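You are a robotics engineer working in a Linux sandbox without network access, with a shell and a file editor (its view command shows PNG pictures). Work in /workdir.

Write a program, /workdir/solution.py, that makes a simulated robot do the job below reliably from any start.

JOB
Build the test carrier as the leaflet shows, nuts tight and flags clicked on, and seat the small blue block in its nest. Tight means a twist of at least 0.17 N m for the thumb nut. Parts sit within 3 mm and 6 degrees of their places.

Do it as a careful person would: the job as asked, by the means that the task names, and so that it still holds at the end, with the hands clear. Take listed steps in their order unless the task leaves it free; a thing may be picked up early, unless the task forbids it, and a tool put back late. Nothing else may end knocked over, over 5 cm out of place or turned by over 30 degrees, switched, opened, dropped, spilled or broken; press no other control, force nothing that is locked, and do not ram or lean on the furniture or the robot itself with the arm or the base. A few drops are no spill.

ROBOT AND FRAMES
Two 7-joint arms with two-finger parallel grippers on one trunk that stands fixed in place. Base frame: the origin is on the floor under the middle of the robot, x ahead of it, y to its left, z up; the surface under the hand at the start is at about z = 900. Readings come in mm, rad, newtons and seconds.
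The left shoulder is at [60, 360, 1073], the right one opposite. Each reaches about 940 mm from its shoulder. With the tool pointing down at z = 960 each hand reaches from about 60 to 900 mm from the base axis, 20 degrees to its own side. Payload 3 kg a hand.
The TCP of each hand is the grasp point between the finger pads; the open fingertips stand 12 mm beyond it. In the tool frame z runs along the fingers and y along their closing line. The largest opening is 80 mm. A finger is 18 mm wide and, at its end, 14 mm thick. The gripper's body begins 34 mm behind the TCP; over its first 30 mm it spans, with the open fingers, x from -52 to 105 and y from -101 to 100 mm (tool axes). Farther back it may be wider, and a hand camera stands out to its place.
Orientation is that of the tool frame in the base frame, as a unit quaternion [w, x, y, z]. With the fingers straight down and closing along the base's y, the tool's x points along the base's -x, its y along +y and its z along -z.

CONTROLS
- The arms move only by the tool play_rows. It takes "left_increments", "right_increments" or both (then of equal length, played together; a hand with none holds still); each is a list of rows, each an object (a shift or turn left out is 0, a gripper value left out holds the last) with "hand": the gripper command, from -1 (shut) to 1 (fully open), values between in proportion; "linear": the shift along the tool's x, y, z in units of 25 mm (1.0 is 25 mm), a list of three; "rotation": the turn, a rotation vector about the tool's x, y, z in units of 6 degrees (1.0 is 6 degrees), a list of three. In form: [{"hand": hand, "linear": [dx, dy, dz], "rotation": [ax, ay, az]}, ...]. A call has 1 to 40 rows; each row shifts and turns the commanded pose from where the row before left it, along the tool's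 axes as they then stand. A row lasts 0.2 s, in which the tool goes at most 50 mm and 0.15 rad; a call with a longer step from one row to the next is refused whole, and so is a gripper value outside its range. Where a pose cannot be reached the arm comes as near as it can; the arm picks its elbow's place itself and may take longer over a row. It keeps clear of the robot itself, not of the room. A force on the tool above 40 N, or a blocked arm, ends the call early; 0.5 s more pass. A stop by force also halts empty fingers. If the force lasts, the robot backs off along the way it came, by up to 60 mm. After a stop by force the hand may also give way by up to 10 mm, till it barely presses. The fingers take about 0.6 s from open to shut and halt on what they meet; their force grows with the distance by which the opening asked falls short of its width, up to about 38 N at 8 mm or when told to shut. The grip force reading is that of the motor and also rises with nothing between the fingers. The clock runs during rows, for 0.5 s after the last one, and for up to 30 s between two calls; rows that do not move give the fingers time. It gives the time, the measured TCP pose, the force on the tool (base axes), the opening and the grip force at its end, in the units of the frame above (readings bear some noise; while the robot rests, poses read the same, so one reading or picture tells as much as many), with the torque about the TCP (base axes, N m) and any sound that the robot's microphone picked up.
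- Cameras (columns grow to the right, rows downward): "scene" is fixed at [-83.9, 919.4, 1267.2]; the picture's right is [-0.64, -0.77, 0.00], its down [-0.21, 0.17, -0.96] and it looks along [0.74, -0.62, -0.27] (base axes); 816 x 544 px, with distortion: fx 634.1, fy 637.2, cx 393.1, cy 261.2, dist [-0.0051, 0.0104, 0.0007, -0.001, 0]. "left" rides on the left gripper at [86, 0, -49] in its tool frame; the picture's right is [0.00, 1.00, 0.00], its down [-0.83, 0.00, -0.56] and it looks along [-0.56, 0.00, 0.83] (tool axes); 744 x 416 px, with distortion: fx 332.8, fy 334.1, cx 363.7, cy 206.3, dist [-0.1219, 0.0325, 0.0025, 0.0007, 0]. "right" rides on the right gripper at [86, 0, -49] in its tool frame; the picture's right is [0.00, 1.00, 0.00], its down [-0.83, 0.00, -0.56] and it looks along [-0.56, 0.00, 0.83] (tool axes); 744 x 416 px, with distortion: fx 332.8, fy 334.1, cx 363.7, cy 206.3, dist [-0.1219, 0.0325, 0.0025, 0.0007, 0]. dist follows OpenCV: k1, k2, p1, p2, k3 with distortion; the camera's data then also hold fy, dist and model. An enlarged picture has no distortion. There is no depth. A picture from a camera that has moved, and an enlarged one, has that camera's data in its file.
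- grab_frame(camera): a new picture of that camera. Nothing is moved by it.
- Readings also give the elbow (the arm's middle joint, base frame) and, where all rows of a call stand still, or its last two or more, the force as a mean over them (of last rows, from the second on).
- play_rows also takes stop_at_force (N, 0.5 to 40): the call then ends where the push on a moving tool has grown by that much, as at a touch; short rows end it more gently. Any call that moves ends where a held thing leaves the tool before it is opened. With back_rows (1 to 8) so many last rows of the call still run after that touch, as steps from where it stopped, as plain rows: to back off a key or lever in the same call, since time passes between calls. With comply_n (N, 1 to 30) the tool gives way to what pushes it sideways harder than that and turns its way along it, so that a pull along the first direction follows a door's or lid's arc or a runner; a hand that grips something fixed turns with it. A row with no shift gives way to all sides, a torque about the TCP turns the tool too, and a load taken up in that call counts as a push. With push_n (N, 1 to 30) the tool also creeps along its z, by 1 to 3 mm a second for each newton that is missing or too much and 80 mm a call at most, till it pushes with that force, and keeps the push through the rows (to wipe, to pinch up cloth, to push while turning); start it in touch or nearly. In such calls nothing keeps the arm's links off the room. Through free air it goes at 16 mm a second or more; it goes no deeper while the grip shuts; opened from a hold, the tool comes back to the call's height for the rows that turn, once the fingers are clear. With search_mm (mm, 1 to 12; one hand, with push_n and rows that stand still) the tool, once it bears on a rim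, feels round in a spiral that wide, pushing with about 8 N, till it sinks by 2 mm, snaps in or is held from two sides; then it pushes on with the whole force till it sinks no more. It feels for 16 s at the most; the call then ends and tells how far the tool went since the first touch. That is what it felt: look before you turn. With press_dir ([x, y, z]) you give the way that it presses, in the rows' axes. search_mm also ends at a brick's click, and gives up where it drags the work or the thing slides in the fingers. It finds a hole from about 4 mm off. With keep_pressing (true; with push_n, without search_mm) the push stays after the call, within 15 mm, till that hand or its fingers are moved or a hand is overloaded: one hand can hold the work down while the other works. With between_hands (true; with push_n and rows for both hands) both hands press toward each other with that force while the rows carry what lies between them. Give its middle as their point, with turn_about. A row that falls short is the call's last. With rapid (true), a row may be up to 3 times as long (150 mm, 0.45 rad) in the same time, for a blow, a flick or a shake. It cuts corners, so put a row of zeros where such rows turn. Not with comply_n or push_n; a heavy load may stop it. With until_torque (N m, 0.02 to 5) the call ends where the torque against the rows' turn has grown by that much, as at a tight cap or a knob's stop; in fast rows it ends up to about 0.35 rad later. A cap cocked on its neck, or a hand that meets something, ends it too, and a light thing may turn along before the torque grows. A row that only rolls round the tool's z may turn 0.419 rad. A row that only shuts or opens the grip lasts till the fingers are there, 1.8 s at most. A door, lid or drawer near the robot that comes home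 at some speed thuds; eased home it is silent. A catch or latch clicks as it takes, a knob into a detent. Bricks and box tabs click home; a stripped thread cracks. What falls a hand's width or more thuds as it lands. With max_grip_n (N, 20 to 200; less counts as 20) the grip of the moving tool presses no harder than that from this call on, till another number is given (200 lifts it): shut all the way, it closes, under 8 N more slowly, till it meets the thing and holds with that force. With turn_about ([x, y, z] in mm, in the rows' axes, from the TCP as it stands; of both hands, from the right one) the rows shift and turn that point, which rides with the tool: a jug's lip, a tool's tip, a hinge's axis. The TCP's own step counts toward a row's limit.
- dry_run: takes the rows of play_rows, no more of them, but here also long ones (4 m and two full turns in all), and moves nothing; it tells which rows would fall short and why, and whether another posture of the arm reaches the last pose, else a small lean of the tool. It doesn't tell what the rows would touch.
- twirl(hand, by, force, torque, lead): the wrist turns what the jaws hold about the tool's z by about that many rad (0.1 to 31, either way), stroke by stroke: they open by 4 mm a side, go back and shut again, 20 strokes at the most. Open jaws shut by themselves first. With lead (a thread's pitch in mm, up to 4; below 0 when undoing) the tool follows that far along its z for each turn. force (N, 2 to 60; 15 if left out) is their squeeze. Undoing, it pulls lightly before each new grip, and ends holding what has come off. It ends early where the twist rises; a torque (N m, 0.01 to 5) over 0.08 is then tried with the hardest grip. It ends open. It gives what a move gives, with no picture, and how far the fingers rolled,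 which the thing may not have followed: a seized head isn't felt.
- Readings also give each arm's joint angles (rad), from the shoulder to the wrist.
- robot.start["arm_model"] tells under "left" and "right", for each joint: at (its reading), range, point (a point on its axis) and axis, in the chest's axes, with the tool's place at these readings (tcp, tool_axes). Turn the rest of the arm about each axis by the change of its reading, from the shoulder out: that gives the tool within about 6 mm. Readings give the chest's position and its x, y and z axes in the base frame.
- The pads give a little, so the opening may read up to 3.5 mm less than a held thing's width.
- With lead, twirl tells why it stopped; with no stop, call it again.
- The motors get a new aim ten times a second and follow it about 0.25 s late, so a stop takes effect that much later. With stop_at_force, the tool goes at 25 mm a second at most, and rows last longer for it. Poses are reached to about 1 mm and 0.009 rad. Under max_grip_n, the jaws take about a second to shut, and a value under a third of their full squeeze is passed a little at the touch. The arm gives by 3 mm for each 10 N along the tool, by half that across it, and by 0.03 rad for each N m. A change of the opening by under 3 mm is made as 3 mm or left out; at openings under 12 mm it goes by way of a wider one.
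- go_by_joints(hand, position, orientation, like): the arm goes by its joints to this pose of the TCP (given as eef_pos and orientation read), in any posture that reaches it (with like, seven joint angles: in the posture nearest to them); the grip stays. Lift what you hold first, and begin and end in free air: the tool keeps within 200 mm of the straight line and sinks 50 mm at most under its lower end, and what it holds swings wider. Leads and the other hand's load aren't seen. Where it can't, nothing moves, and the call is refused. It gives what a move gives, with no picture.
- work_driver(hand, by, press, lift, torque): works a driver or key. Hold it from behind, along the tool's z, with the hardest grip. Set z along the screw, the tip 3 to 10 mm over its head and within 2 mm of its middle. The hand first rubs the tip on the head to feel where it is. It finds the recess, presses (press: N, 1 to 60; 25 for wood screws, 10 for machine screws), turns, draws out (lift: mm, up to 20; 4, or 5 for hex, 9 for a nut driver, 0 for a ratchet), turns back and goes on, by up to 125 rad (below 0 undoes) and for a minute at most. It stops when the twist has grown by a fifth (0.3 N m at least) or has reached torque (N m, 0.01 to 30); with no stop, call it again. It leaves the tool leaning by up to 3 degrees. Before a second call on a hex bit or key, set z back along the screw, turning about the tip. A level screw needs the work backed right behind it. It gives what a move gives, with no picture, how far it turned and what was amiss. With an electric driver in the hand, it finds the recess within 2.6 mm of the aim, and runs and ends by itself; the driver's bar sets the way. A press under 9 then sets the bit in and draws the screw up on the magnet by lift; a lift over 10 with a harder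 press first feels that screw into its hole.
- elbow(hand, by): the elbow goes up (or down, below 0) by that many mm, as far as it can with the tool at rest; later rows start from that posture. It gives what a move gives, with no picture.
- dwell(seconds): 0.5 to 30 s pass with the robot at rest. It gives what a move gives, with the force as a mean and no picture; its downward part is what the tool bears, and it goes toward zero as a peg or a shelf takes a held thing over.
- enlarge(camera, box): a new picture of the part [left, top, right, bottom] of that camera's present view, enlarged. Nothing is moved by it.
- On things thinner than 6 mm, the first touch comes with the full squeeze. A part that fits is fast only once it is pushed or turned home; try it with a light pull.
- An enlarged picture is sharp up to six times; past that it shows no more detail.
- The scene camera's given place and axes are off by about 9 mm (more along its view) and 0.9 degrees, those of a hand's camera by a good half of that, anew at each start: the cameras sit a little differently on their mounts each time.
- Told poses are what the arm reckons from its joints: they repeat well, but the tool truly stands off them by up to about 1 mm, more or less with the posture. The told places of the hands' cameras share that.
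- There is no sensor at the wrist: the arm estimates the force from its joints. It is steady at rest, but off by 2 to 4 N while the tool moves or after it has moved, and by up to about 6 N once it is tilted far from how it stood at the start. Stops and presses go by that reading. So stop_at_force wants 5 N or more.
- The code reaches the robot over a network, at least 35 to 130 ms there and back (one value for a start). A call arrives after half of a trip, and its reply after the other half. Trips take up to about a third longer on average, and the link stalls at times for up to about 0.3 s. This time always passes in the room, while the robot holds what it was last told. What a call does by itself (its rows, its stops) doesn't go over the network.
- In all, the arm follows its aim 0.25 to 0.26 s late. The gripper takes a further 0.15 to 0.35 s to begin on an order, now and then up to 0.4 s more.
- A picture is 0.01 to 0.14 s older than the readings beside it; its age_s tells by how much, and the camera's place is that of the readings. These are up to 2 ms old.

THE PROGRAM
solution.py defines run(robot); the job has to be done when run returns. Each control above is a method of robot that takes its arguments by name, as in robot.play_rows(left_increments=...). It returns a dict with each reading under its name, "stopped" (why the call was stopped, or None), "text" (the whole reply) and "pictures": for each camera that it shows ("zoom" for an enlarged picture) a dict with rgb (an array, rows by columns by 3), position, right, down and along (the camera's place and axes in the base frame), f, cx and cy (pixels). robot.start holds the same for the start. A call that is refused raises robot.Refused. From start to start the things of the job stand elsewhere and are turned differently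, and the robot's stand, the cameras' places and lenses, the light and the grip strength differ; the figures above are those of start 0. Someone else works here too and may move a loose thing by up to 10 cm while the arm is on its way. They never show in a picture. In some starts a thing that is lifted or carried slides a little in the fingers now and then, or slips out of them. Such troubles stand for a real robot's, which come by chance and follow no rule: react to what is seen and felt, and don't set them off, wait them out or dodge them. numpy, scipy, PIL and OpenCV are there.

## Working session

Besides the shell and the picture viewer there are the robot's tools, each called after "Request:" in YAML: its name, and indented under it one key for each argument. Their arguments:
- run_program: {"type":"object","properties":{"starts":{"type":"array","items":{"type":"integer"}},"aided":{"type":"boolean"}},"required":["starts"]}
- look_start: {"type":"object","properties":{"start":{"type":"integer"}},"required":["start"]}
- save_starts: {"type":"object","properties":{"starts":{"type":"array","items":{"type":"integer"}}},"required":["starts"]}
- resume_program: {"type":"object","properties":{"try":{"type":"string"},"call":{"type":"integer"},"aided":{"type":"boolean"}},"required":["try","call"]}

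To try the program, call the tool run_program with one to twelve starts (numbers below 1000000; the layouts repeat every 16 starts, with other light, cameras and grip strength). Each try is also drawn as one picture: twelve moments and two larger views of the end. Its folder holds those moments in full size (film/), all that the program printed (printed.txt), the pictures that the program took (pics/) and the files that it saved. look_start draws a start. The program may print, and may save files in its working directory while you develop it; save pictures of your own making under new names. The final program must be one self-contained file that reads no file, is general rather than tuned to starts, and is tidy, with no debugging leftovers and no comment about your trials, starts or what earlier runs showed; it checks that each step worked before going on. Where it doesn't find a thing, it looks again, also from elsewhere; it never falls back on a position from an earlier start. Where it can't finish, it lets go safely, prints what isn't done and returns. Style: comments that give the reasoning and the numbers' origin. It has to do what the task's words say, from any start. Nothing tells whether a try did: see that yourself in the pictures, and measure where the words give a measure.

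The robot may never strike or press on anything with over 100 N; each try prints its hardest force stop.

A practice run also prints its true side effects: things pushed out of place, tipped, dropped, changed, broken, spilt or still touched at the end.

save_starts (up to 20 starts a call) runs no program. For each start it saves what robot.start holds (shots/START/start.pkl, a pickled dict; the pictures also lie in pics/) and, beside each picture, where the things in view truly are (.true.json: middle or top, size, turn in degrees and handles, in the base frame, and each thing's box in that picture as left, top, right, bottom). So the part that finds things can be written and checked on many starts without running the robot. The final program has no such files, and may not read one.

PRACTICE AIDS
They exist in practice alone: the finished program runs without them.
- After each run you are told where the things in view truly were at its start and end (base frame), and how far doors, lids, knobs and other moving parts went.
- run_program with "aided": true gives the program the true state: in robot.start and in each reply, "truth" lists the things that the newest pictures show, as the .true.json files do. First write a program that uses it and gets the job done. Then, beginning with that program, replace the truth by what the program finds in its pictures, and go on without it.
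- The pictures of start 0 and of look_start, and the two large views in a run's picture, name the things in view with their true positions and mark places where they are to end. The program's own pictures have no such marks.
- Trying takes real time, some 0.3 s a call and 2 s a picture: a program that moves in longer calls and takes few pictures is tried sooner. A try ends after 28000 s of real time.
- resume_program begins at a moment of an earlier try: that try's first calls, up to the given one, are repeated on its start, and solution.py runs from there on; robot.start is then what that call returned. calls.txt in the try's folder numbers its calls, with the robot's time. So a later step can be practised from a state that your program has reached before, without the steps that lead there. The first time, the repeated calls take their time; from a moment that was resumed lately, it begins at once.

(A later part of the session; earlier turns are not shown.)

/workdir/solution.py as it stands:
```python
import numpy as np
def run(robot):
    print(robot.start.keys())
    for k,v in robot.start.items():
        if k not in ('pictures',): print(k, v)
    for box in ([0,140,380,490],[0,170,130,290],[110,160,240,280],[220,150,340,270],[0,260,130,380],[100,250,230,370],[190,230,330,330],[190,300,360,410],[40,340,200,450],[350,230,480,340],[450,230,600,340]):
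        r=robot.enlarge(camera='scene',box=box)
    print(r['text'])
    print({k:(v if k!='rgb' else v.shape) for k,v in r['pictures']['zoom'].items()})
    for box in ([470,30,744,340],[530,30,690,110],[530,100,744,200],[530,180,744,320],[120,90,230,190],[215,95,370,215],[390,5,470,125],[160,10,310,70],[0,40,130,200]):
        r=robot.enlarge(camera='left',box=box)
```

View /workdir/pics/all_right_0.png

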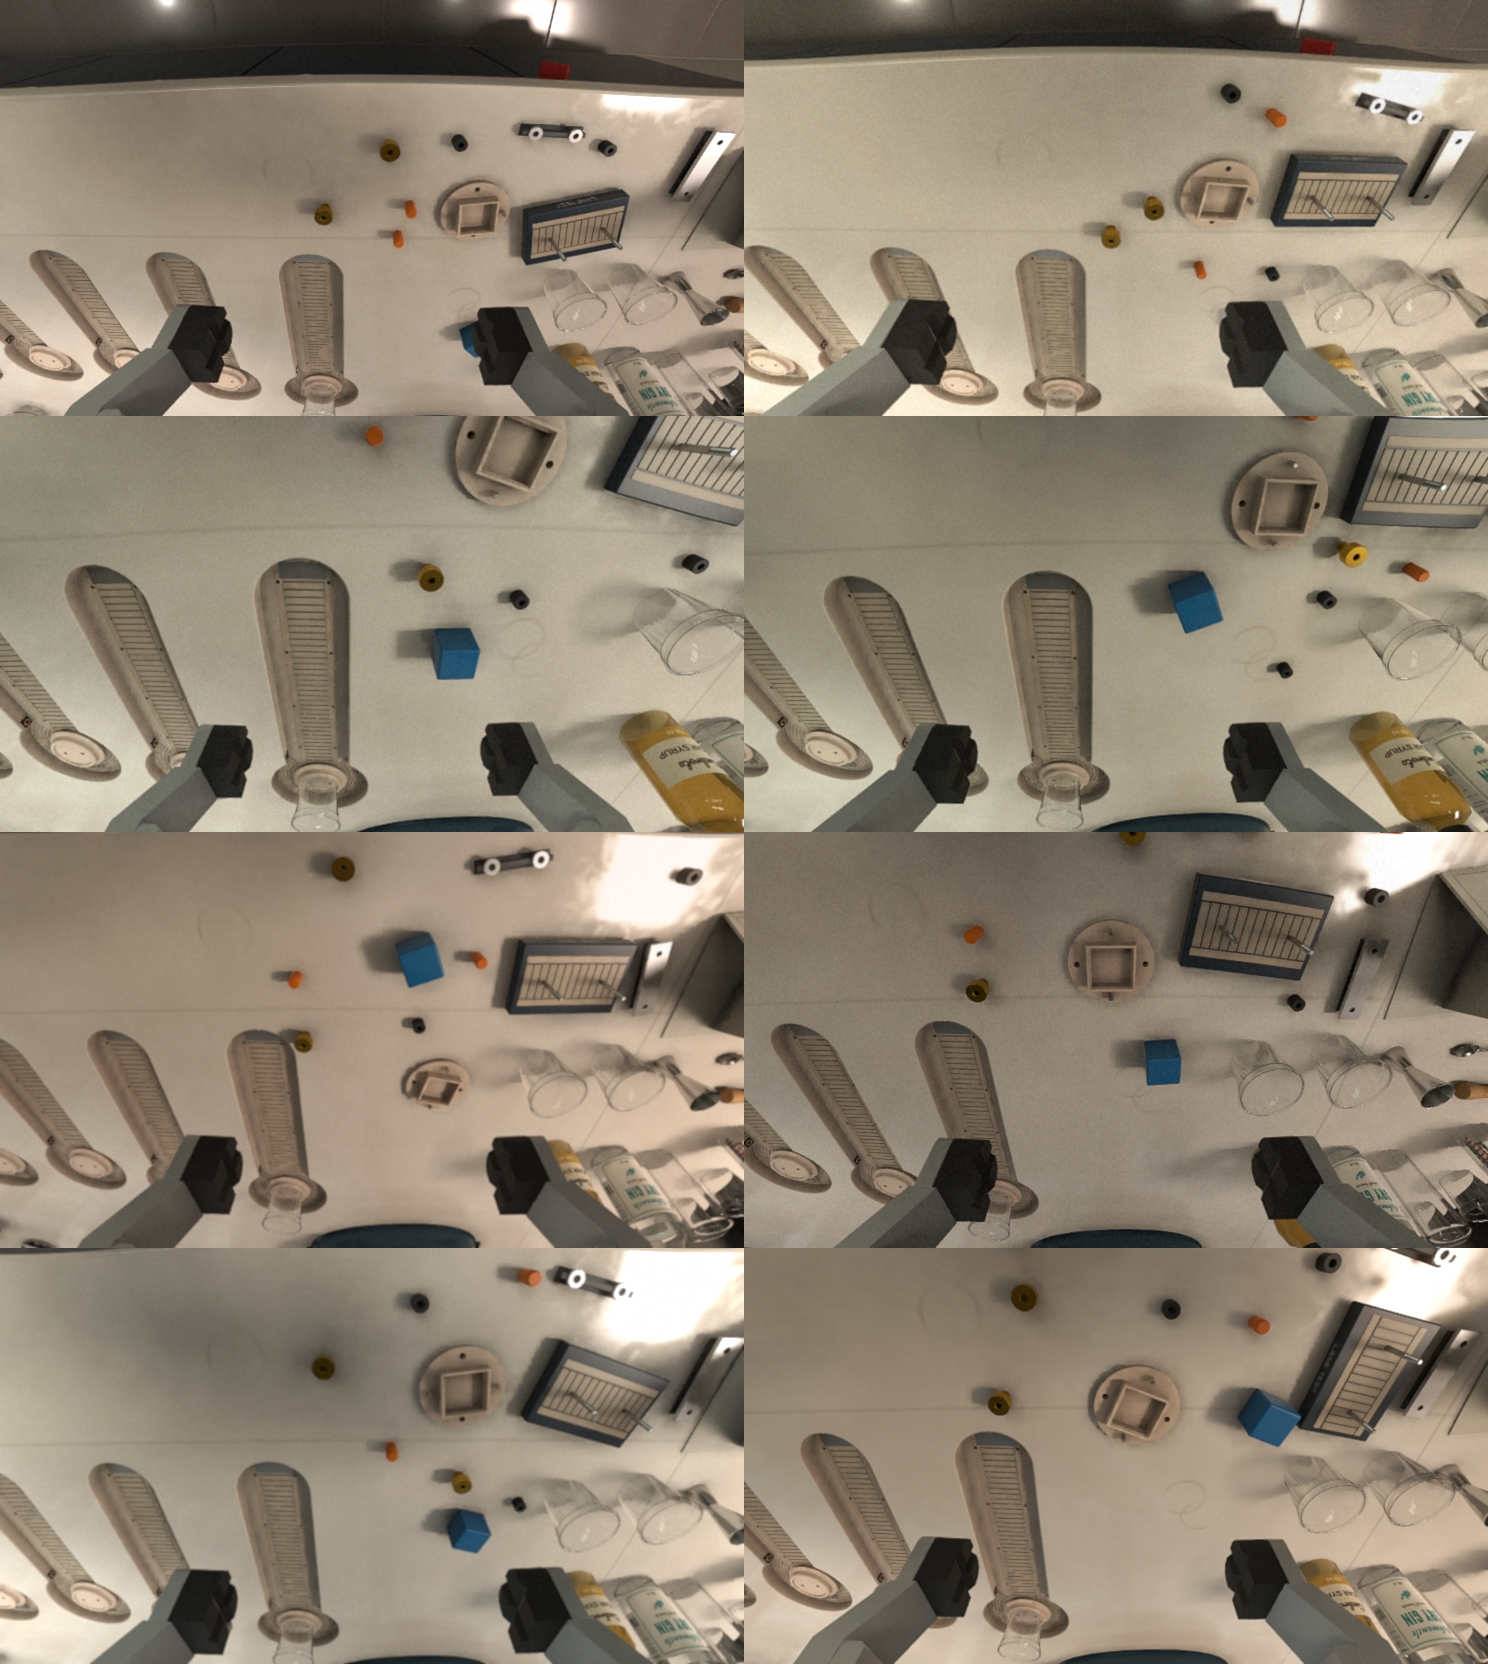

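View /workdir/pics/all_left_1.png

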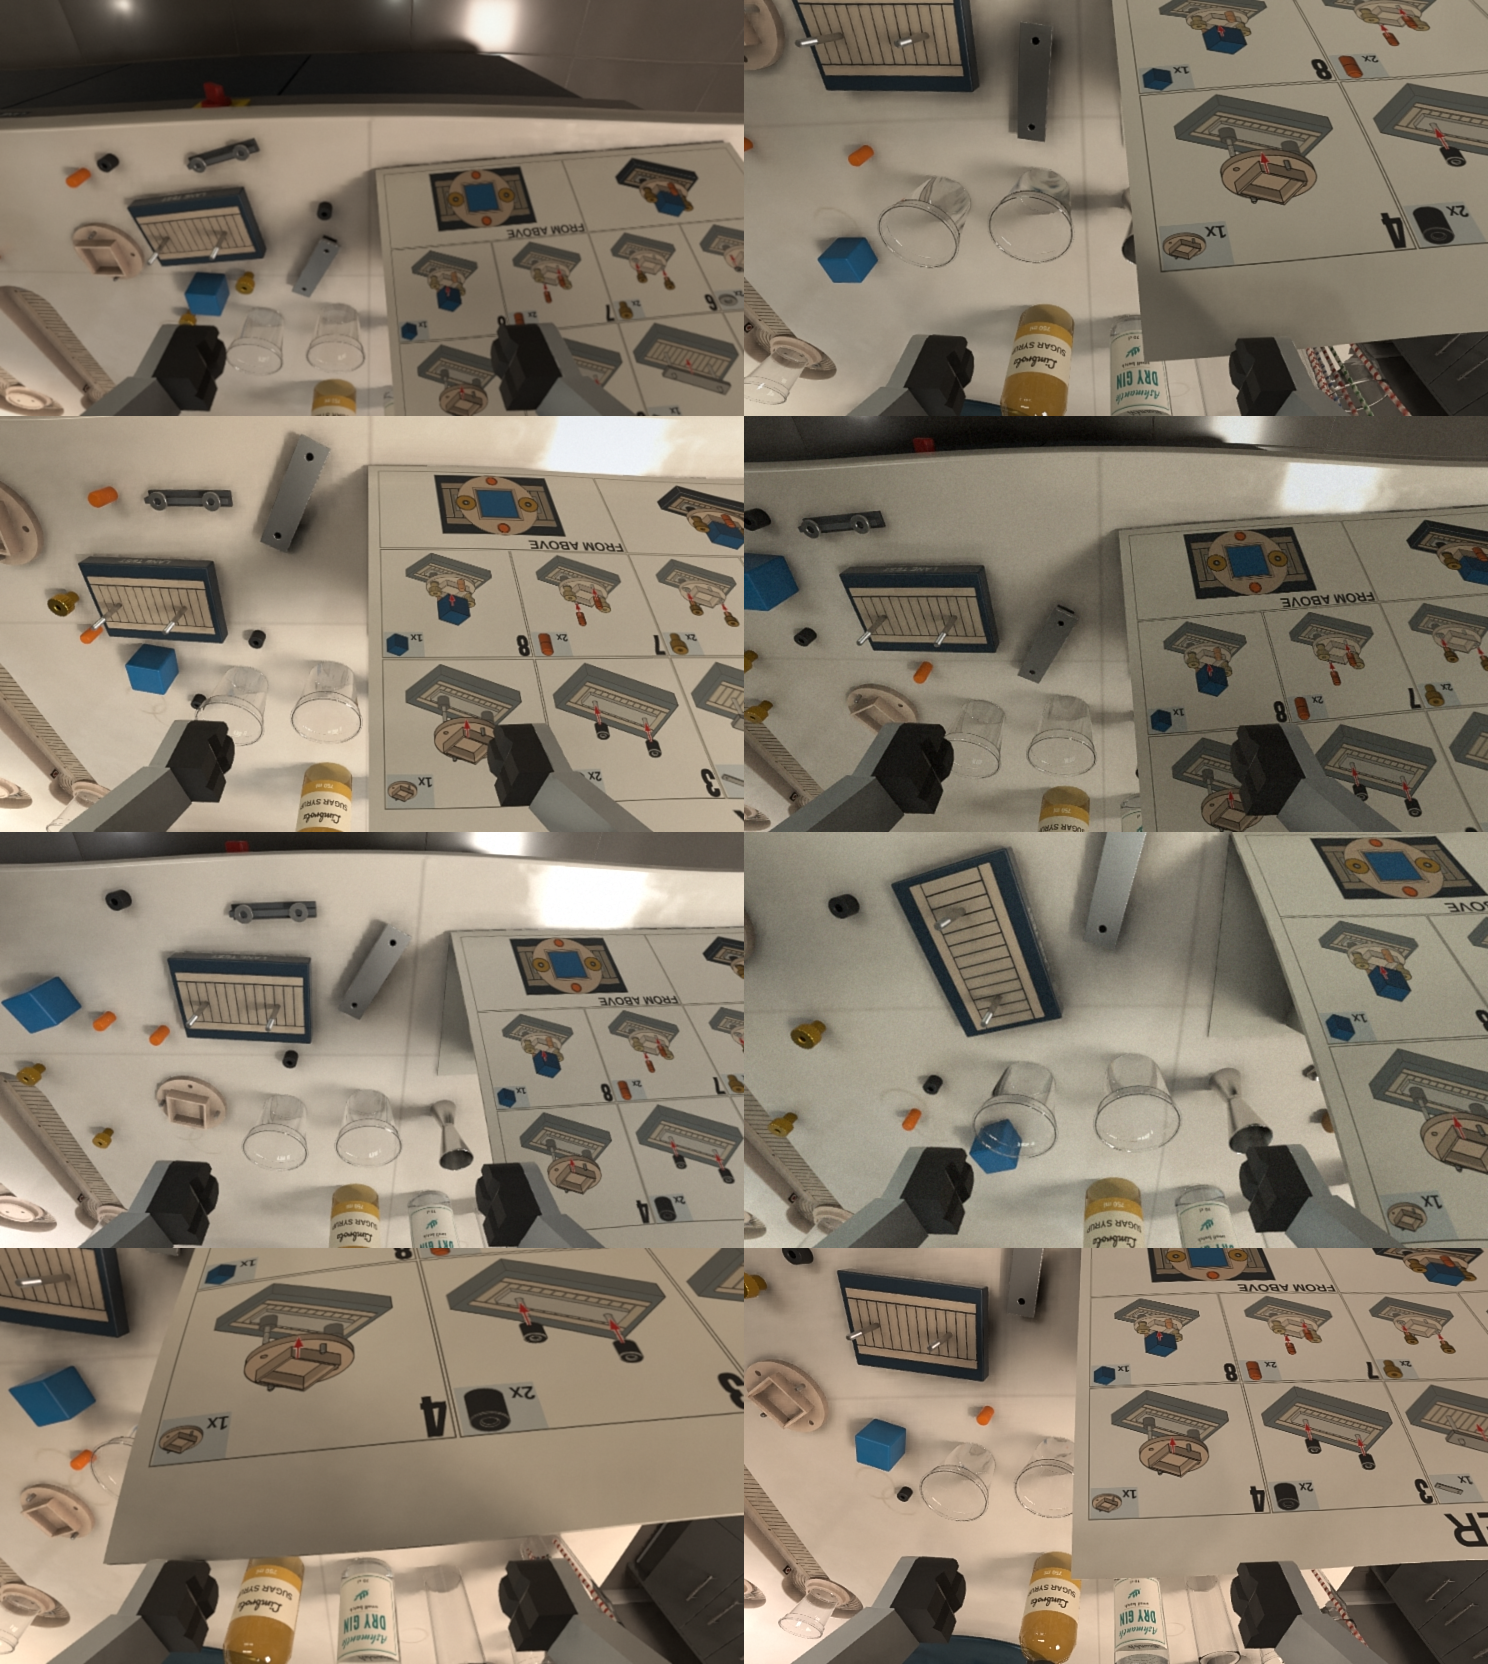

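View /workdir/pics/all_scene_1.png

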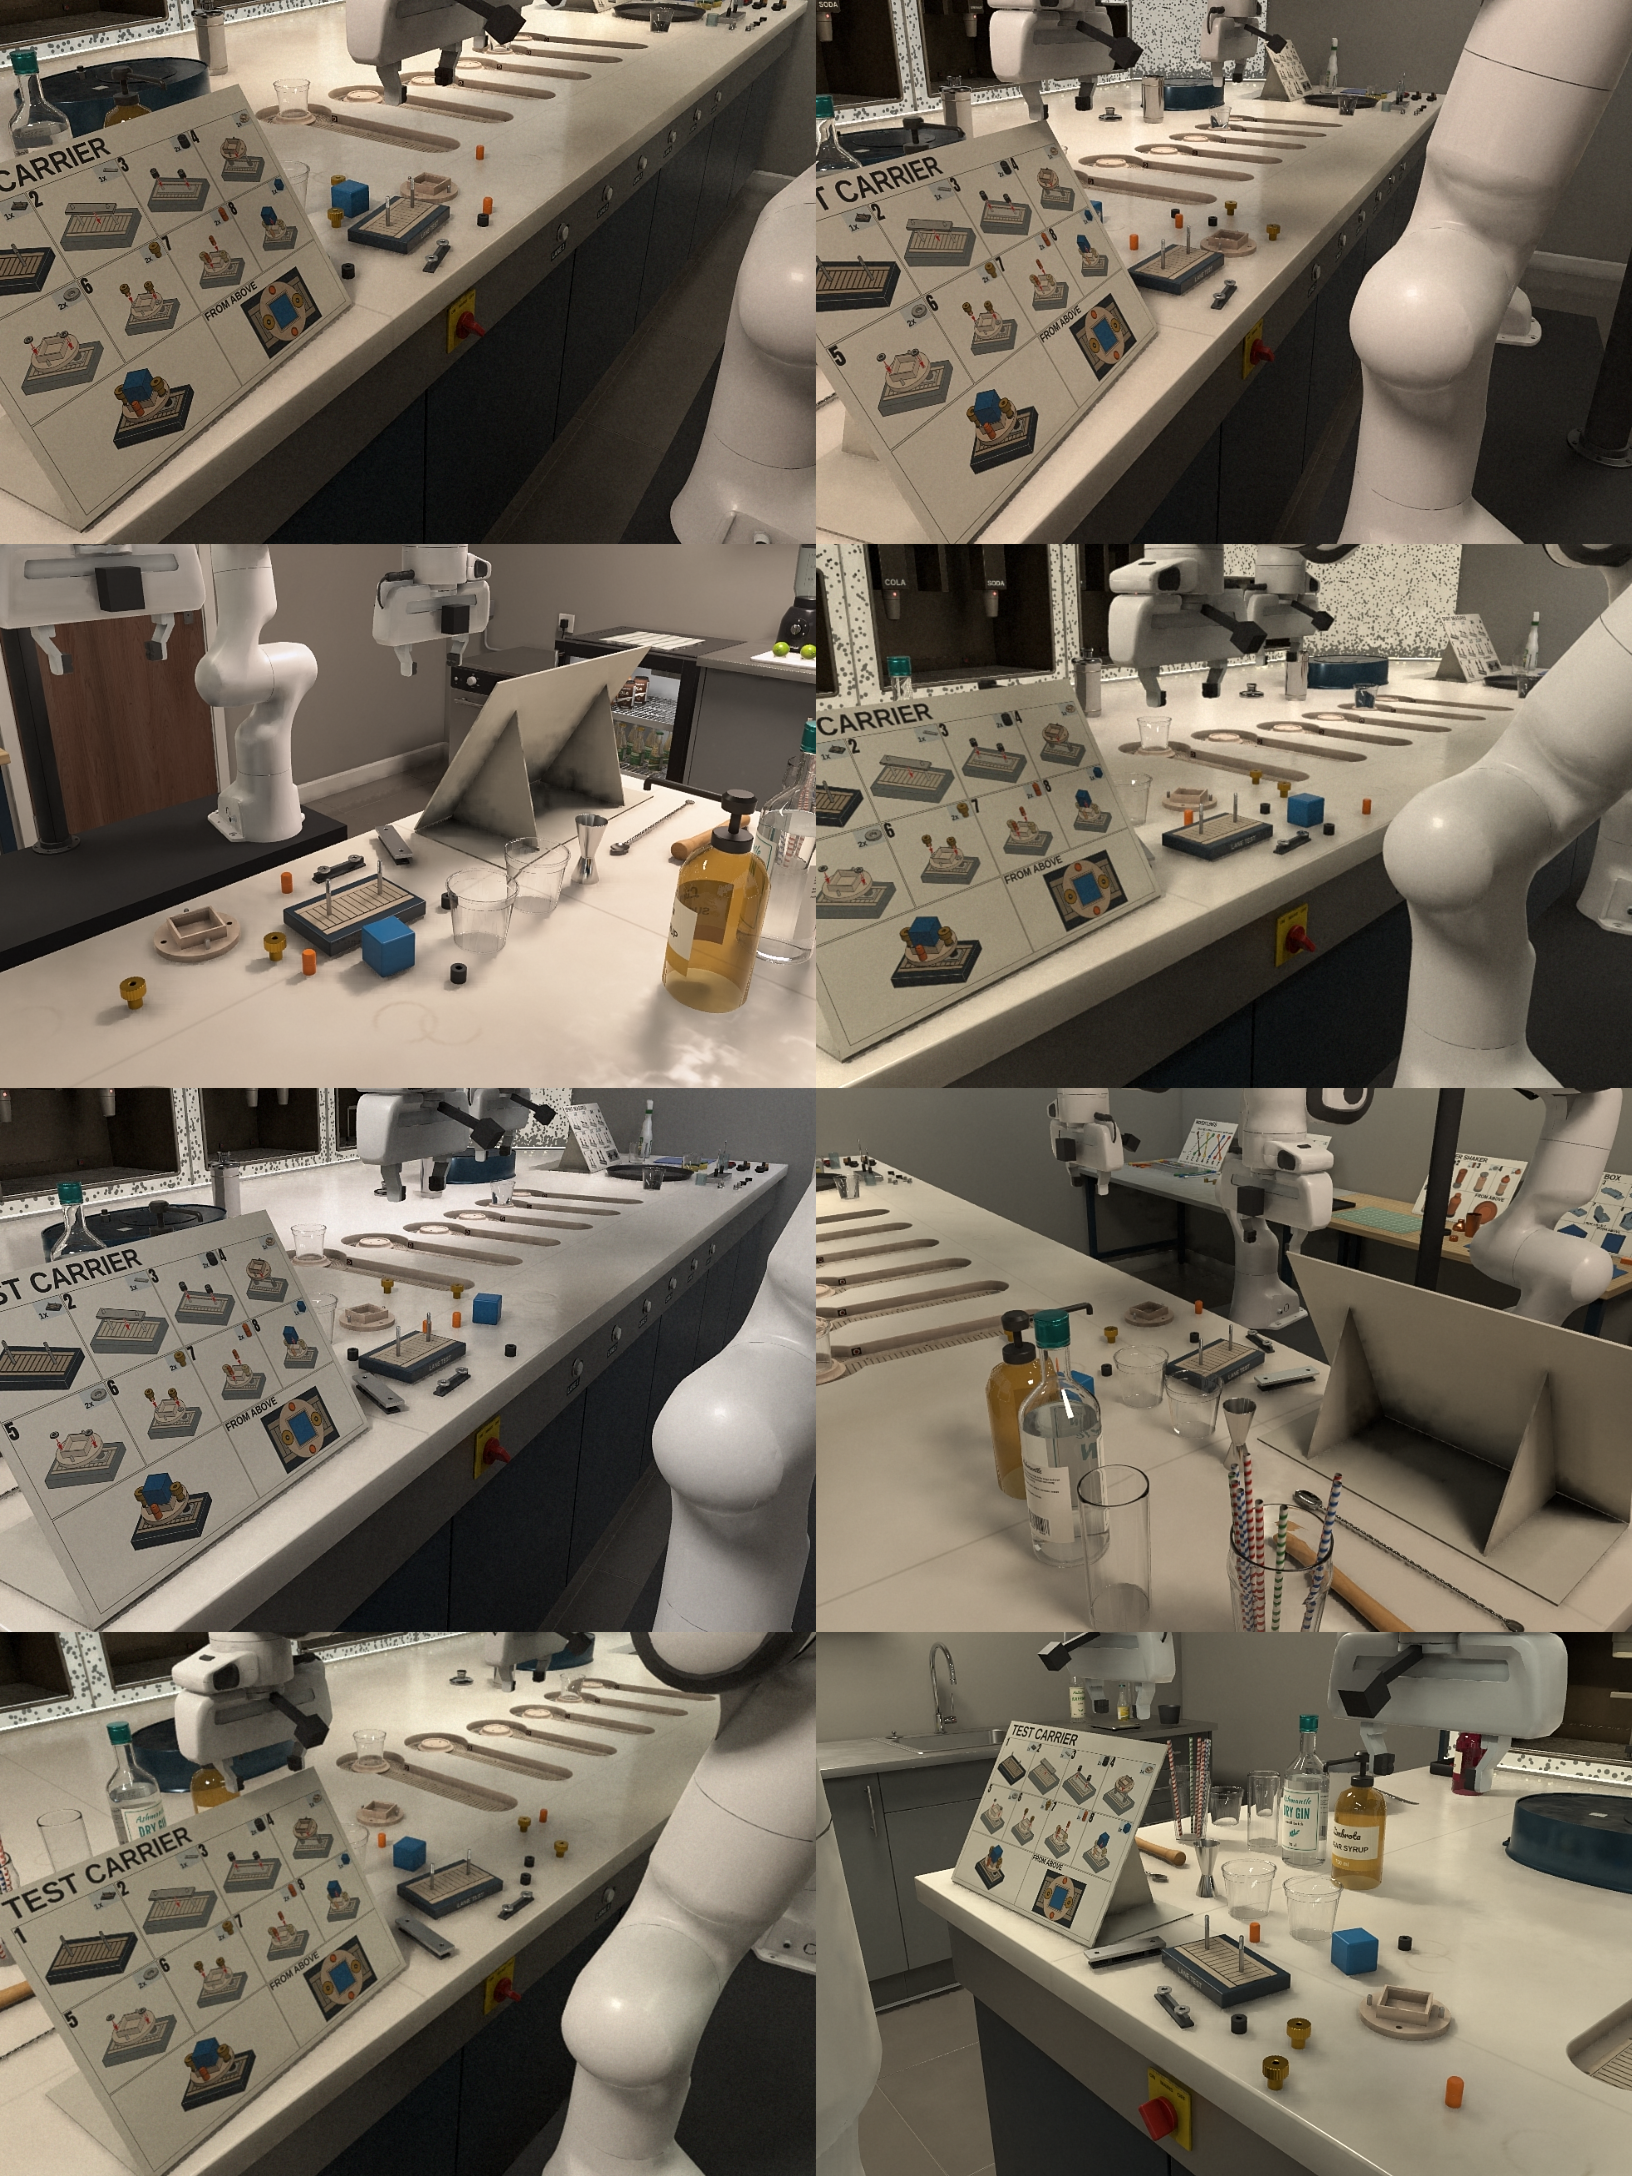

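```bash
mkdir -p /workdir/dev; cd /workdir; cat > dev/xlib.py <<'EOF'
import time, pickle
import numpy as np, cv2
from scipy.spatial.transform import Rotation as Rot
def Rq(q): return Rot.from_quat([q[1],q[2],q[3],q[0]]).as_matrix()
def down(yaw=0,tilt=0,roll=0):
    return Rot.from_euler('z',yaw,degrees=True).as_matrix()@np.diag([-1.,1,-1])@Rot.from_euler('y',tilt,degrees=True).as_matrix()@Rot.from_euler('x',roll,degrees=True).as_matrix()
class X:
    def __init__(s,robot):
        s.r=robot; s.last=dict(robot.start); s.shots=[]
    def up(s,r):
        s.last.update({k:v for k,v in r.items()}); return r
    def pose(s,h): return np.array(s.last[h+'_eef_pos'],float),Rq(s.last[h+'_orientation'])
    def rows(s,h,p,R,step=40,rs=0.13,frm=None):
        p0,R0=frm or s.pose(h); p=np.array(p,float)
        rv=Rot.from_matrix(R0.T@R).as_rotvec()
        n=int(max(1,np.ceil(np.linalg.norm(p-p0)/step),np.ceil(np.linalg.norm(rv)/rs)))
        out=[]
        for i in range(n):
            Ri=R0@Rot.from_rotvec(rv*i/n).as_matrix()
            out.append({'linear':list(Ri.T@(p-p0)/n/25),'rotation':list(np.degrees(rv)/n/6)})
        return out
    def play(s,h,rows,**k):
        t=time.time()
        r=s.up(s.r.play_rows(**{h+'_increments':rows},**k)); s.dt=time.time()-t
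        return r
    def go(s,h,p,R,step=40,rs=0.13,say=True,**k):
        r=s.play(h,s.rows(h,p,R,step,rs),**k)
        q,Q=s.pose(h)
        if say: print('go',h,np.round(p,1),'err',np.round(q-p,1),np.round(np.degrees(Rot.from_matrix(Q@R.T).as_rotvec()),2),'F',r[h+'_ft_force'],'w',r[h+'_width'],r['stopped'],'t',r['clock'],round(s.dt,1),list(r.get('pictures',{})))
        return r
    def grip(s,h,w,n=1,**k):
        r=s.play(h,[{'hand':w/40-1}]*n,**k)
        print('grip',h,w,'->',r[h+'_width'],r[h+'_finger_force'],'F',r[h+'_ft_force'],r['stopped'],r['clock'])
        return r
    def snap(s,h,box=None,tag=''):
        r=s.up(s.r.grab_frame(camera=h) if box is None else s.r.enlarge(camera=h,box=[int(round(b)) for b in box]))
        pic=r['pictures'][h if box is None else 'zoom']
        s.shots.append(dict(pic=pic,hand=h,tag=tag,box=box,read={k:v for k,v in s.last.items() if k not in('pictures','arm_model')}))
        return pic
    def save(s,name='shots.pkl'):
        pickle.dump(s.shots,open(name,'wb'))
    def true(s,name):
        return [t for t in s.r.start['truth'] if t['name']==name]
EOF
cat > dev/e1.py <<'EOF'
def run(robot):
    x=X(robot)
    import os; print(os.getcwd(), os.cpu_count())
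    r=x.go('left',[560,200,1150],down(0))
    print(r['text']); print(r.keys())
    r=robot.grab_frame(camera='left'); print(r['text'], r.keys(), {k:v for k,v in r['pictures']['left'].items() if k!='rgb'})
    r=robot.enlarge(camera='left',box=[0,0,372,208]); print(r['text'], r.keys(), {k:(v if k!='rgb' else v.shape) for k,v in r['pictures']['zoom'].items()})
    r=robot.enlarge(camera='left',box=[300,100,400,200]); print(r['text'], r.keys(), {k:(v if k!='rgb' else v.shape) for k,v in r['pictures']['zoom'].items()})
    r=robot.enlarge(camera='left',box=[0,0,744,416]); print(r['text'], r.keys(), {k:(v if k!='rgb' else v.shape) for k,v in r['pictures']['zoom'].items()})
    r=robot.dry_run(left_increments=x.rows('left',[942,119,935],down(0),1000,3)); print(r)
    r=robot.dry_run(left_increments=x.rows('left',[742,119,935],down(0),1000,3)); print(r)
    x.go('right',[450,-300,1240],down(0))
    J=np.array([684,220,935.])
    for yaw,tilt,d in ((0,-10,200),(-50,0,190),(50,0,190),(-100,-15,190),(-150,-5,190),(20,-30,170),(0,15,190)):
        R=down(yaw,tilt)
        c=J-d*(R@np.array([-.56,0,.83]))
        p=c-R@np.array([86,0,-49.])
        q,Q=x.pose('left')
        x.go('left',p,R)
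        x.go('left',p,R)
        x.snap('left',tag='jig')
        x.snap('left',[186,104,558,312],tag='jig')
    x.save()
EOF
cat dev/xlib.py dev/e1.py > solution.py
```

```text
(no output)
```

Request:
run_program:
  starts: [0]
  aided: true

```text
start 0: the program ran to its end; ended at 31 s after 36 calls; force stops 0; side effects: none; picture: runs/003_start0/film.png
truly, at the start (base frame, mm): belt jig middle [684.0, 220.0, 935.0], turned -76.0 degrees; belt bracket middle [575.0, 375.0, 915.0], turned -2.0 degrees; carrier puck middle [658.0, 63.0, 912.0], turned -174.0 degrees; spacer middle [551.0, 23.0, 908.0], turned -44.0 degrees; washer middle [535.0, 169.0, 914.0], turned -91.0 degrees; spacer middle [553.0, 226.0, 908.0], turned 94.0 degrees; washer middle [533.0, 115.0, 914.0], turned -91.0 degrees; small block middle [942.0, 119.0, 922.0], turned -138.0 degrees; thumb nut middle [557.0, -66.0, 913.0], turned -30.0 degrees; sensor flag middle [649.0, -32.0, 913.0], turned 125.0 degrees; thumb nut middle [654.0, -153.0, 913.0], turned 57.0 degrees; sensor flag middle [702.0, -47.0, 913.0], turned -103.0 degrees; parts rest middle [575.0, 375.0, 906.0], turned -2.0 degrees; plastic cup middle [800.0, 370.0, 938.0], turned -90.0 degrees; parts rest middle [534.0, 142.0, 906.0], turned -1.0 degrees; plastic cup middle [810.0, 250.0, 938.0], turned -90.0 degrees
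truly, at the end (base frame, mm): belt jig middle [684.0, 220.0, 935.0], turned -76.0 degrees; belt bracket middle [575.0, 375.0, 915.0], turned -2.0 degrees; carrier puck middle [658.0, 63.0, 912.0], turned -174.0 degrees; spacer middle [551.0, 23.0, 908.0], turned -44.0 degrees; washer middle [535.0, 169.0, 914.0], turned -91.0 degrees; spacer middle [553.0, 226.0, 908.0], turned 94.0 degrees; washer middle [533.0, 115.0, 914.0], turned -91.0 degrees; small block middle [942.0, 119.0, 922.0], turned -138.0 degrees; thumb nut middle [557.0, -66.0, 913.0], turned -30.0 degrees; sensor flag middle [649.0, -32.0, 913.0], turned 125.0 degrees; thumb nut middle [654.0, -153.0, 913.0], turned 57.0 degrees; sensor flag middle [702.0, -47.0, 913.0], turned -103.0 degrees; plastic cup middle [810.0, 250.0, 938.0], turned -90.0 degrees; plastic cup middle [800.0, 370.0, 938.0], turned -90.0 degrees; parts rest middle [534.0, 142.0, 906.0], turned -1.0 degrees; parts rest middle [575.0, 375.0, 906.0], turned -2.0 degrees
t': 0, 'foot_top_z': [900.0, 927.0]}, {'name': 'sensor flag', 'centre': [702.0, -47.0, 913.0], 'size': [15.0, 15.0, 26.0], 'yaw': -103.0, 'tilt': 0, 'foot_top_z': [900.0, 926.0]}, {'name': 'parts rest', 'centre': [534.0, 142.0, 906.0], 'size': [16.0, 85.0, 13.0], 'yaw': -1.0, 'tilt': 0, 'foot_top_z': [900.0, 913.0]}, {'name': 'parts rest', 'centre': [575.0, 375.0, 906.0], 'size': [100.0, 20.0, 13.0], 'yaw': -2.0, 'tilt': 0, 'foot_top_z': [900.0, 913.0]}, {'name': 'plastic cup', 'centre': [810.0, 250.0, 938.0], 'size': [82.0, 80.0, 75.0], 'yaw': -90.0, 'tilt': 0, 'foot_top_z': [900.0, 975.0]}, {'name': 'plastic cup', 'centre': [800.0, 370.0, 938.0], 'size': [82.0, 80.0, 75.0], 'yaw': -90.0, 'tilt': 0, 'foot_top_z': [900.0, 975.0]}], 'pictures': {}}
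go right [ 450 -300 1240] err [ 0.4 -0.3  0. ] [ 0.11 -0.11 -0.11] F [0.0, -0.4, 2.4] w 79.9 None t 3.5 2.0 []
go left [ 638.1  220.  1045.7] err [-0.1 -0.2  0.6] [-0.22  0.24 -0.13] F [-1.3, 0.2, -0.1] w 79.9 None t 4.9 1.6 []
go left [ 638.1  220.  1045.7] err [-0.1 -0.3  0.2] [ 0.25 -0.1  -0.21] F [-1.4, 0.9, 0.0] w 79.9 None t 5.7 0.9 []
go left [ 670.9  235.6 1043.7] err [-0.6  1.2  0. ] [-0.16  0.2   0.1 ] F [-2.9, 0.7, 0.0] w 79.9 None t 7.8 2.1 []
go left [ 670.9  235.6 1043.7] err [ 0.9 -0.7 -0.4] [ 0.31 -0.15  0.2 ] F [-2.2, 1.8, -0.3] w 79.9 None t 8.6 0.9 []
go left [ 670.9  204.4 1043.7] err [-0.5  0.3 -0.1] [-0.06 -0.41  0.57] F [-2.6, 1.2, -0.6] w 79.9 None t 12.1 3.9 []
go left [ 670.9  204.4 1043.7] err [ 0.5 -0.4 -0.3] [ 0.01  0.26 -0.61] F [-1.3, 0.4, -0.9] w 79.9 None t 12.8 2.0 []
go left [ 692.3  267.1 1034.7] err [-0.9  0.5 -0.4] [ 0.05 -0.26 -0.03] F [1.0, 0.4, -0.1] w 79.9 None t 17.7 5.3 []
go left [ 692.3  267.1 1034.7] err [0.8 0.3 0.2] [-0.4   0.12  0.09] F [-0.7, 0.3, -0.3] w 79.9 None t 18.5 2.0 []
go left [ 709.8  234.9 1041.5] err [ 0.1  0.  -0.7] [0.34 0.19 0.03] F [-1.9, 2.0, 1.2] w 79.9 None t 20.6 2.2 []
go left [ 709.8  234.9 1041.5] err [-0.1  0.   0.8] [-0.01 -0.26  0.05] F [-1.2, 0.4, 0.7] w 79.9 None t 21.4 0.8 []
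go left [ 633.2  201.5 1010.2] err [-0.9 -0.6 -0.1] [-0.11 -0.04  0.01] F [-1.5, 0.2, 1.8] w 79.9 None t 26.9 6.1 []
go left [ 633.2  201.5 1010.2] err [0.6 0.1 0. ] [-0.02  0.09  0.04] F [-3.5, 0.3, 0.5] w 79.9 None t 27.6 2.2 []
go left [ 692.4  220.  1045.3] err [ 0.2  0.  -0.6] [-0.14  0.06 -0.21] F [0.7, -0.9, -1.1] w 79.9 None t 29.9 2.5 []
go left [ 692.4  220.  1045.3] err [ 0.1 -0.2  0.5] [-0.07  0.06  0.36] F [0.0, -1.2, 0.1] w 79.9 None t 30.6 0.8 []
```

```bash
cd /workdir; d=$(ls -d runs/* | tail -1); ls $d $d/pics; cut -c1-700 $d/printed.txt
```

```text
runs/003_start0:
calls.txt
film
film.png
pics
printed.txt
shots.pkl
solution.py

runs/003_start0/pics:
000_left.json
000_left.png
000_right.json
000_right.png
000_scene.json
000_scene.png
002_left.json
002_left.png
003_zoom.json
003_zoom.png
004_zoom.json
004_zoom.png
005_zoom.json
005_zoom.png
012_left.json
012_left.png
013_zoom.json
013_zoom.png
016_left.json
016_left.png
017_zoom.json
017_zoom.png
021_left.json
021_left.png
022_zoom.json
022_zoom.png
026_left.json
026_left.png
027_zoom.json
027_zoom.png
030_left.json
030_left.png
031_zoom.json
031_zoom.png
035_left.json
035_left.png
036_zoom.json
036_zoom.png
039_left.json
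039_left.png
040_zoom.json
040_zoom.png
/workdir/runs/003_start0 2
go left [ 560  200 1150] err [ 0.1 -0.3 -0.4] [0.11 0.   0.  ] F [-0.8, 1.9, 0.7] w 79.9 None t 1.4 1.7 []
clock: 1.4
left_eef_pos: [560.1, 199.7, 1149.6]
left_orientation: [0.0, 0.0, 1.0, 0.001]
left_ft_force: [-0.8, 1.9, 0.7]
left_wrist_torque: [0.03, -0.1, 0.13]
left_width: 79.9
left_finger_force: 0.1
left_joint angles: [0.161, -0.113, 0.143, 1.997, 0.016, 1.258, 0.298]
left_elbow: [103.0, 341.2, 1395.9]
right_eef_pos: [474.8, -100.9, 1241.7]
right_orientation: [0.0, 0.001, 1.0, -0.001]
right_ft_force: [-0.4, -0.7, 0.5]
right_wrist_torque: [-0.01, -0.08, -0.04]
right_width: 79.9
right_finger_force: 0.1
right_joint angles: [0.428, -0.222, 0.115, 1.876, 0.024, 1.485, 0.539]
right_elbow: [65.9, -347.1, 1399.0]
left joints allow a turn about the tool's z of: [3.84, -1.745]
chest position: [0.0, 0.0, 1072.9]
chest axes: [[1.0, 0.0, 0.0], [0.0, 1.0, -0.0001], [0.0, 0.0001, 1.0]]
dict_keys(['stopped', 'text', 'clock', 'left_eef_pos', 'left_orientation', 'left_ft_force', 'left_wrist_torque', 'left_width', 'left_finger_force', 'left_joint angles', 'left_elbow', 'right_eef_pos', 'right_orientation', 'right_ft_force', 'right_wrist_torque', 'right_width', 'right_finger_force', 'right_joint angles', 'right_elbow', "left joints allow a turn about the tool's z of", 'chest position', 'chest axes', 'truth', 'pictures'])
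taken dict_keys(['stopped', 'text', 'taken', 'truth', 'pictures']) {'position': array([ 474.2,  198.5, 1197.5]), 'right': array([-0.0019,  1.    ,  0.0023]), 'down': array([8.275e-01, 3.000e-04, 5.615e-01]), 'along': array([ 0.5615,  0.003 , -0.8275]), 'f': 332.8, 'cx': 363.7, 'cy': 206.3, 'fy': 334.1, 'dist': array([-0.1219,  0.0325,  0.0025,  0.0007,  0.    ]), 'model': 'radial', 'age_s': 0.05}
1.76 times; it has an f, cx and cy of its own dict_keys(['stopped', 'text', '1.76 times; it has an f, cx and cy of its own', 'truth', 'pictures']) {'position': array([ 474.2,  198.5, 1197.6]), 'right': array([-0.0017,  1.    ,  0.0019]), 'down': array([8.275e-01, 3.000e-04, 5.615e-01]), 'along': array([ 0.5615,  0.0026, -0.8275]), 'f': 586.0, 'cx': 728.1, 'cy': 413.8, 'age_s': 0.02, 'rgb': (417, 744, 3)}
4.10 times; it has an f, cx and cy of its own dict_keys(['stopped', 'text', '4.10 times; it has an f, cx and cy of its own', 'truth', 'pictures']) {'position': array([ 474.2,  198.7, 1197.6]), 'right': array([-0.0016,  1.    ,  0.0016]), 'down': array([8.275e-01, 4.000e-04, 5.615e-01]), 'along': array([ 0.5615,  0.0023, -0.8275]), 'f': 1362.9, 'cx': 429.5, 'cy': 442.4, 'age_s': 0.023, 'rgb': (417, 744, 3)}
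0.88 times; it has an f, cx and cy of its own dict_keys(['stopped', 'text', '0.88 times; it has an f, cx and cy of its own', 'truth', 'pictures']) {'position': array([ 474.2,  198.9, 1197.6]), 'right': array([-0.0016,  1.    ,  0.0013]), 'down': array([8.275e-01, 6.000e-04, 5.615e-01]), 'along': array([ 0.5615,  0.0021, -0.8275]), 'f': 294.2, 'cx': 365.2, 'cy': 209.2, 'age_s': 0.027, 'rgb': (417, 744, 3)}
{'stopped': None, 'text': 'left hand would fall short: row 1 (row 1: the arm is stretched; short by 137.0 mm and 0.0 rad; no clear posture reaches the last pose from here)', 'left hand would fall short': 'row 1 (row 1: the arm is stretched; short by 137.0 mm and 0.0 rad; no clear posture reaches the last pose from here)', 'truth': [{'name': 'belt jig', 'centre': [684.0, 220.0, 935.0], 'size': [150.0, 100.0, 71.0], 'yaw': -76.0, 'tilt': 0, 'foot_top_z': [900.0, 971.0]}, {'name': 'belt bracket', 'centre': [575.0, 375.0, 915.0], 'size': [108.0, 28.0, 5.0], 'yaw': -2.0, 'tilt': 0, 'foot_top_z': [913.0, 918.0]}, {'name': 'carrier puck', 'centre': [658.0, 63.0, 912.0], 'size': [101.0, 101.0, 24.0]
{'stopped': None, 'text': 'every row is in reach', 'every row is in reach': '', 'truth': [{'name': 'belt jig', 'centre': [684.0, 220.0, 935.0], 'size': [150.0, 100.0, 71.0], 'yaw': -76.0, 'tilt': 0, 'foot_top_z': [900.0, 971.0]}, {'name': 'belt bracket', 'centre': [575.0, 375.0, 915.0], 'size': [108.0, 28.0, 5.0], 'yaw': -2.0, 'tilt': 0, 'foot_top_z': [913.0, 918.0]}, {'name': 'carrier puck', 'centre': [658.0, 63.0, 912.0], 'size': [101.0, 101.0, 24.0], 'yaw': -174.0, 'tilt': 0, 'foot_top_z': [900.0, 924.0]}, {'name': 'spacer', 'centre': [551.0, 23.0, 908.0], 'size': [18.0, 17.0, 16.0], 'yaw': -44.0, 'tilt': 0, 'foot_top_z': [900.0, 916.0]}, {'name': 'washer', 'centre': [535.0, 169.0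, 914.0]
go right [ 450 -300 1240] err [ 0.4 -0.3  0. ] [ 0.11 -0.11 -0.11] F [0.0, -0.4, 2.4] w 79.9 None t 3.5 2.0 []
go left [ 638.1  220.  1045.7] err [-0.1 -0.2  0.6] [-0.22  0.24 -0.13] F [-1.3, 0.2, -0.1] w 79.9 None t 4.9 1.6 []
go left [ 638.1  220.  1045.7] err [-0.1 -0.3  0.2] [ 0.25 -0.1  -0.21] F [-1.4, 0.9, 0.0] w 79.9 None t 5.7 0.9 []
go left [ 670.9  235.6 1043.7] err [-0.6  1.2  0. ] [-0.16  0.2   0.1 ] F [-2.9, 0.7, 0.0] w 79.9 None t 7.8 2.1 []
go left [ 670.9  235.6 1043.7] err [ 0.9 -0.7 -0.4] [ 0.31 -0.15  0.2 ] F [-2.2, 1.8, -0.3] w 79.9 None t 8.6 0.9 []
go left [ 670.9  204.4 1043.7] err [-0.5  0.3 -0.1] [-0.06 -0.41  0.57] F [-2.6, 1.2, -0.6] w 79.9 None t 12.1 3.9 []
go left [ 670.9  204.4 1043.7] err [ 0.5 -0.4 -0.3] [ 0.01  0.26 -0.61] F [-1.3, 0.4, -0.9] w 79.9 None t 12.8 2.0 []
go left [ 692.3  267.1 1034.7] err [-0.9  0.5 -0.4] [ 0.05 -0.26 -0.03] F [1.0, 0.4, -0.1] w 79.9 None t 17.7 5.3 []
go left [ 692.3  267.1 1034.7] err [0.8 0.3 0.2] [-0.4   0.12  0.09] F [-0.7, 0.3, -0.3] w 79.9 None t 18.5 2.0 []
go left [ 709.8  234.9 1041.5] err [ 0.1  0.  -0.7] [0.34 0.19 0.03] F [-1.9, 2.0, 1.2] w 79.9 None t 20.6 2.2 []
go left [ 709.8  234.9 1041.5] err [-0.1  0.   0.8] [-0.01 -0.26  0.05] F [-1.2, 0.4, 0.7] w 79.9 None t 21.4 0.8 []
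go left [ 633.2  201.5 1010.2] err [-0.9 -0.6 -0.1] [-0.11 -0.04  0.01] F [-1.5, 0.2, 1.8] w 79.9 None t 26.9 6.1 []
go left [ 633.2  201.5 1010.2] err [0.6 0.1 0. ] [-0.02  0.09  0.04] F [-3.5, 0.3, 0.5] w 79.9 None t 27.6 2.2 []
go left [ 692.4  220.  1045.3] err [ 0.2  0.  -0.6] [-0.14  0.06 -0.21] F [0.7, -0.9, -1.1] w 79.9 None t 29.9 2.5 []
go left [ 692.4  220.  1045.3] err [ 0.1 -0.2  0.5] [-0.07  0.06  0.36] F [0.0, -1.2, 0.1] w 79.9 None t 30.6 0.8 []
```

```bash
cd /workdir; cat > dev/mont.py <<'EOF'
import sys,cv2,numpy as np
def mont(files,out,cols=2,scale=1.0,label=True):
    ims=[cv2.imread(f) if isinstance(f,str) else f for f in files]
    ims=[cv2.resize(i,None,fx=scale,fy=scale,interpolation=cv2.INTER_AREA) if scale!=1 else i.copy() for i in ims]
    h=max(i.shape[0] for i in ims); w=max(i.shape[1] for i in ims)
    rows=(len(ims)+cols-1)//cols
    M=np.zeros((rows*h,cols*w,3),np.uint8)
    for k,i in enumerate(ims):
        if label and isinstance(files[k],str): cv2.putText(i,files[k].split('/')[-1][:-4],(3,12),0,0.45,(0,255,255),1)
        M[k//cols*h:k//cols*h+i.shape[0],k%cols*w:k%cols*w+i.shape[1]]=i
    cv2.imwrite(out,M)
if __name__=='__main__':
    mont(sys.argv[4:],sys.argv[1],int(sys.argv[2]),float(sys.argv[3]))
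EOF
cd runs/003_start0/pics; python3 /workdir/dev/mont.py /workdir/pics/m.png 2 1 012_left.png 013_zoom.png 026_left.png 027_zoom.png 035_left.png 036_zoom.png; cd ..; python3 - <<'EOF'
import pickle,numpy as np,sys
sys.path.insert(0,'/workdir/dev')
from xlib import *
S=pickle.load(open('shots.pkl','rb'))
for s in S:
    p=s['pic']; R=Rq(s['read']['left_orientation']); t=np.array(s['read']['left_eef_pos'])
    print(np.round(R.T@(p['position']-t),2), np.round(R.T@p['along'],4), np.round(R.T@p['right'],4),p['age_s'])
EOF
```

```text
[ 86.04  -1.3  -47.83] [-0.5616  0.0032  0.8273] [ 0.0028  1.     -0.0019] 0.019
[ 86.04  -1.3  -47.83] [-0.5616  0.0032  0.8274] [ 0.0029  1.     -0.0018] 0.046
[ 85.08  -0.34 -47.49] [-5.621e-01 -1.000e-04  8.271e-01] [1.1e-03 1.0e+00 8.0e-04] 0.024
[ 85.08  -0.34 -47.49] [-5.621e-01 -3.000e-04  8.271e-01] [1.1e-03 1.0e+00 9.0e-04] 0.028
[ 86.66  -0.78 -47.76] [-0.5631  0.0024  0.8263] [ 0.0025  1.     -0.0012] 0.03
[ 86.73  -0.84 -47.66] [-0.5631  0.0026  0.8263] [ 0.0025  1.     -0.0013] 0.033
[ 85.1    0.2  -47.43] [-5.609e-01  2.000e-04  8.280e-01] [0.0022 1.     0.0013] 0.037
[ 85.23   0.18 -47.36] [-5.609e-01  2.000e-04  8.280e-01] [0.0023 1.     0.0013] 0.04
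[ 85.45   1.19 -47.79] [-5.624e-01 -4.000e-04  8.269e-01] [0.0033 0.9999 0.0026] 0.019
[ 85.55   1.24 -47.7 ] [-5.624e-01 -4.000e-04  8.269e-01] [0.0033 0.9999 0.0027] 0.045
[ 86.89  -0.73 -48.02] [-0.5619  0.0016  0.8272] [ 4.0000e-04  1.0001e+00 -1.6000e-03] 0.026
[ 86.89  -0.73 -48.02] [-0.562   0.0016  0.8271] [ 5.0000e-04  1.0001e+00 -1.6000e-03] 0.029
[ 85.65  -0.85 -48.1 ] [-0.5615  0.0013  0.8275] [ 2.e-03  1.e+00 -2.e-04] 0.038
[ 85.65  -0.85 -48.1 ] [-0.5615  0.0012  0.8275] [ 1.9e-03  1.0e+00 -2.0e-04] 0.041
```

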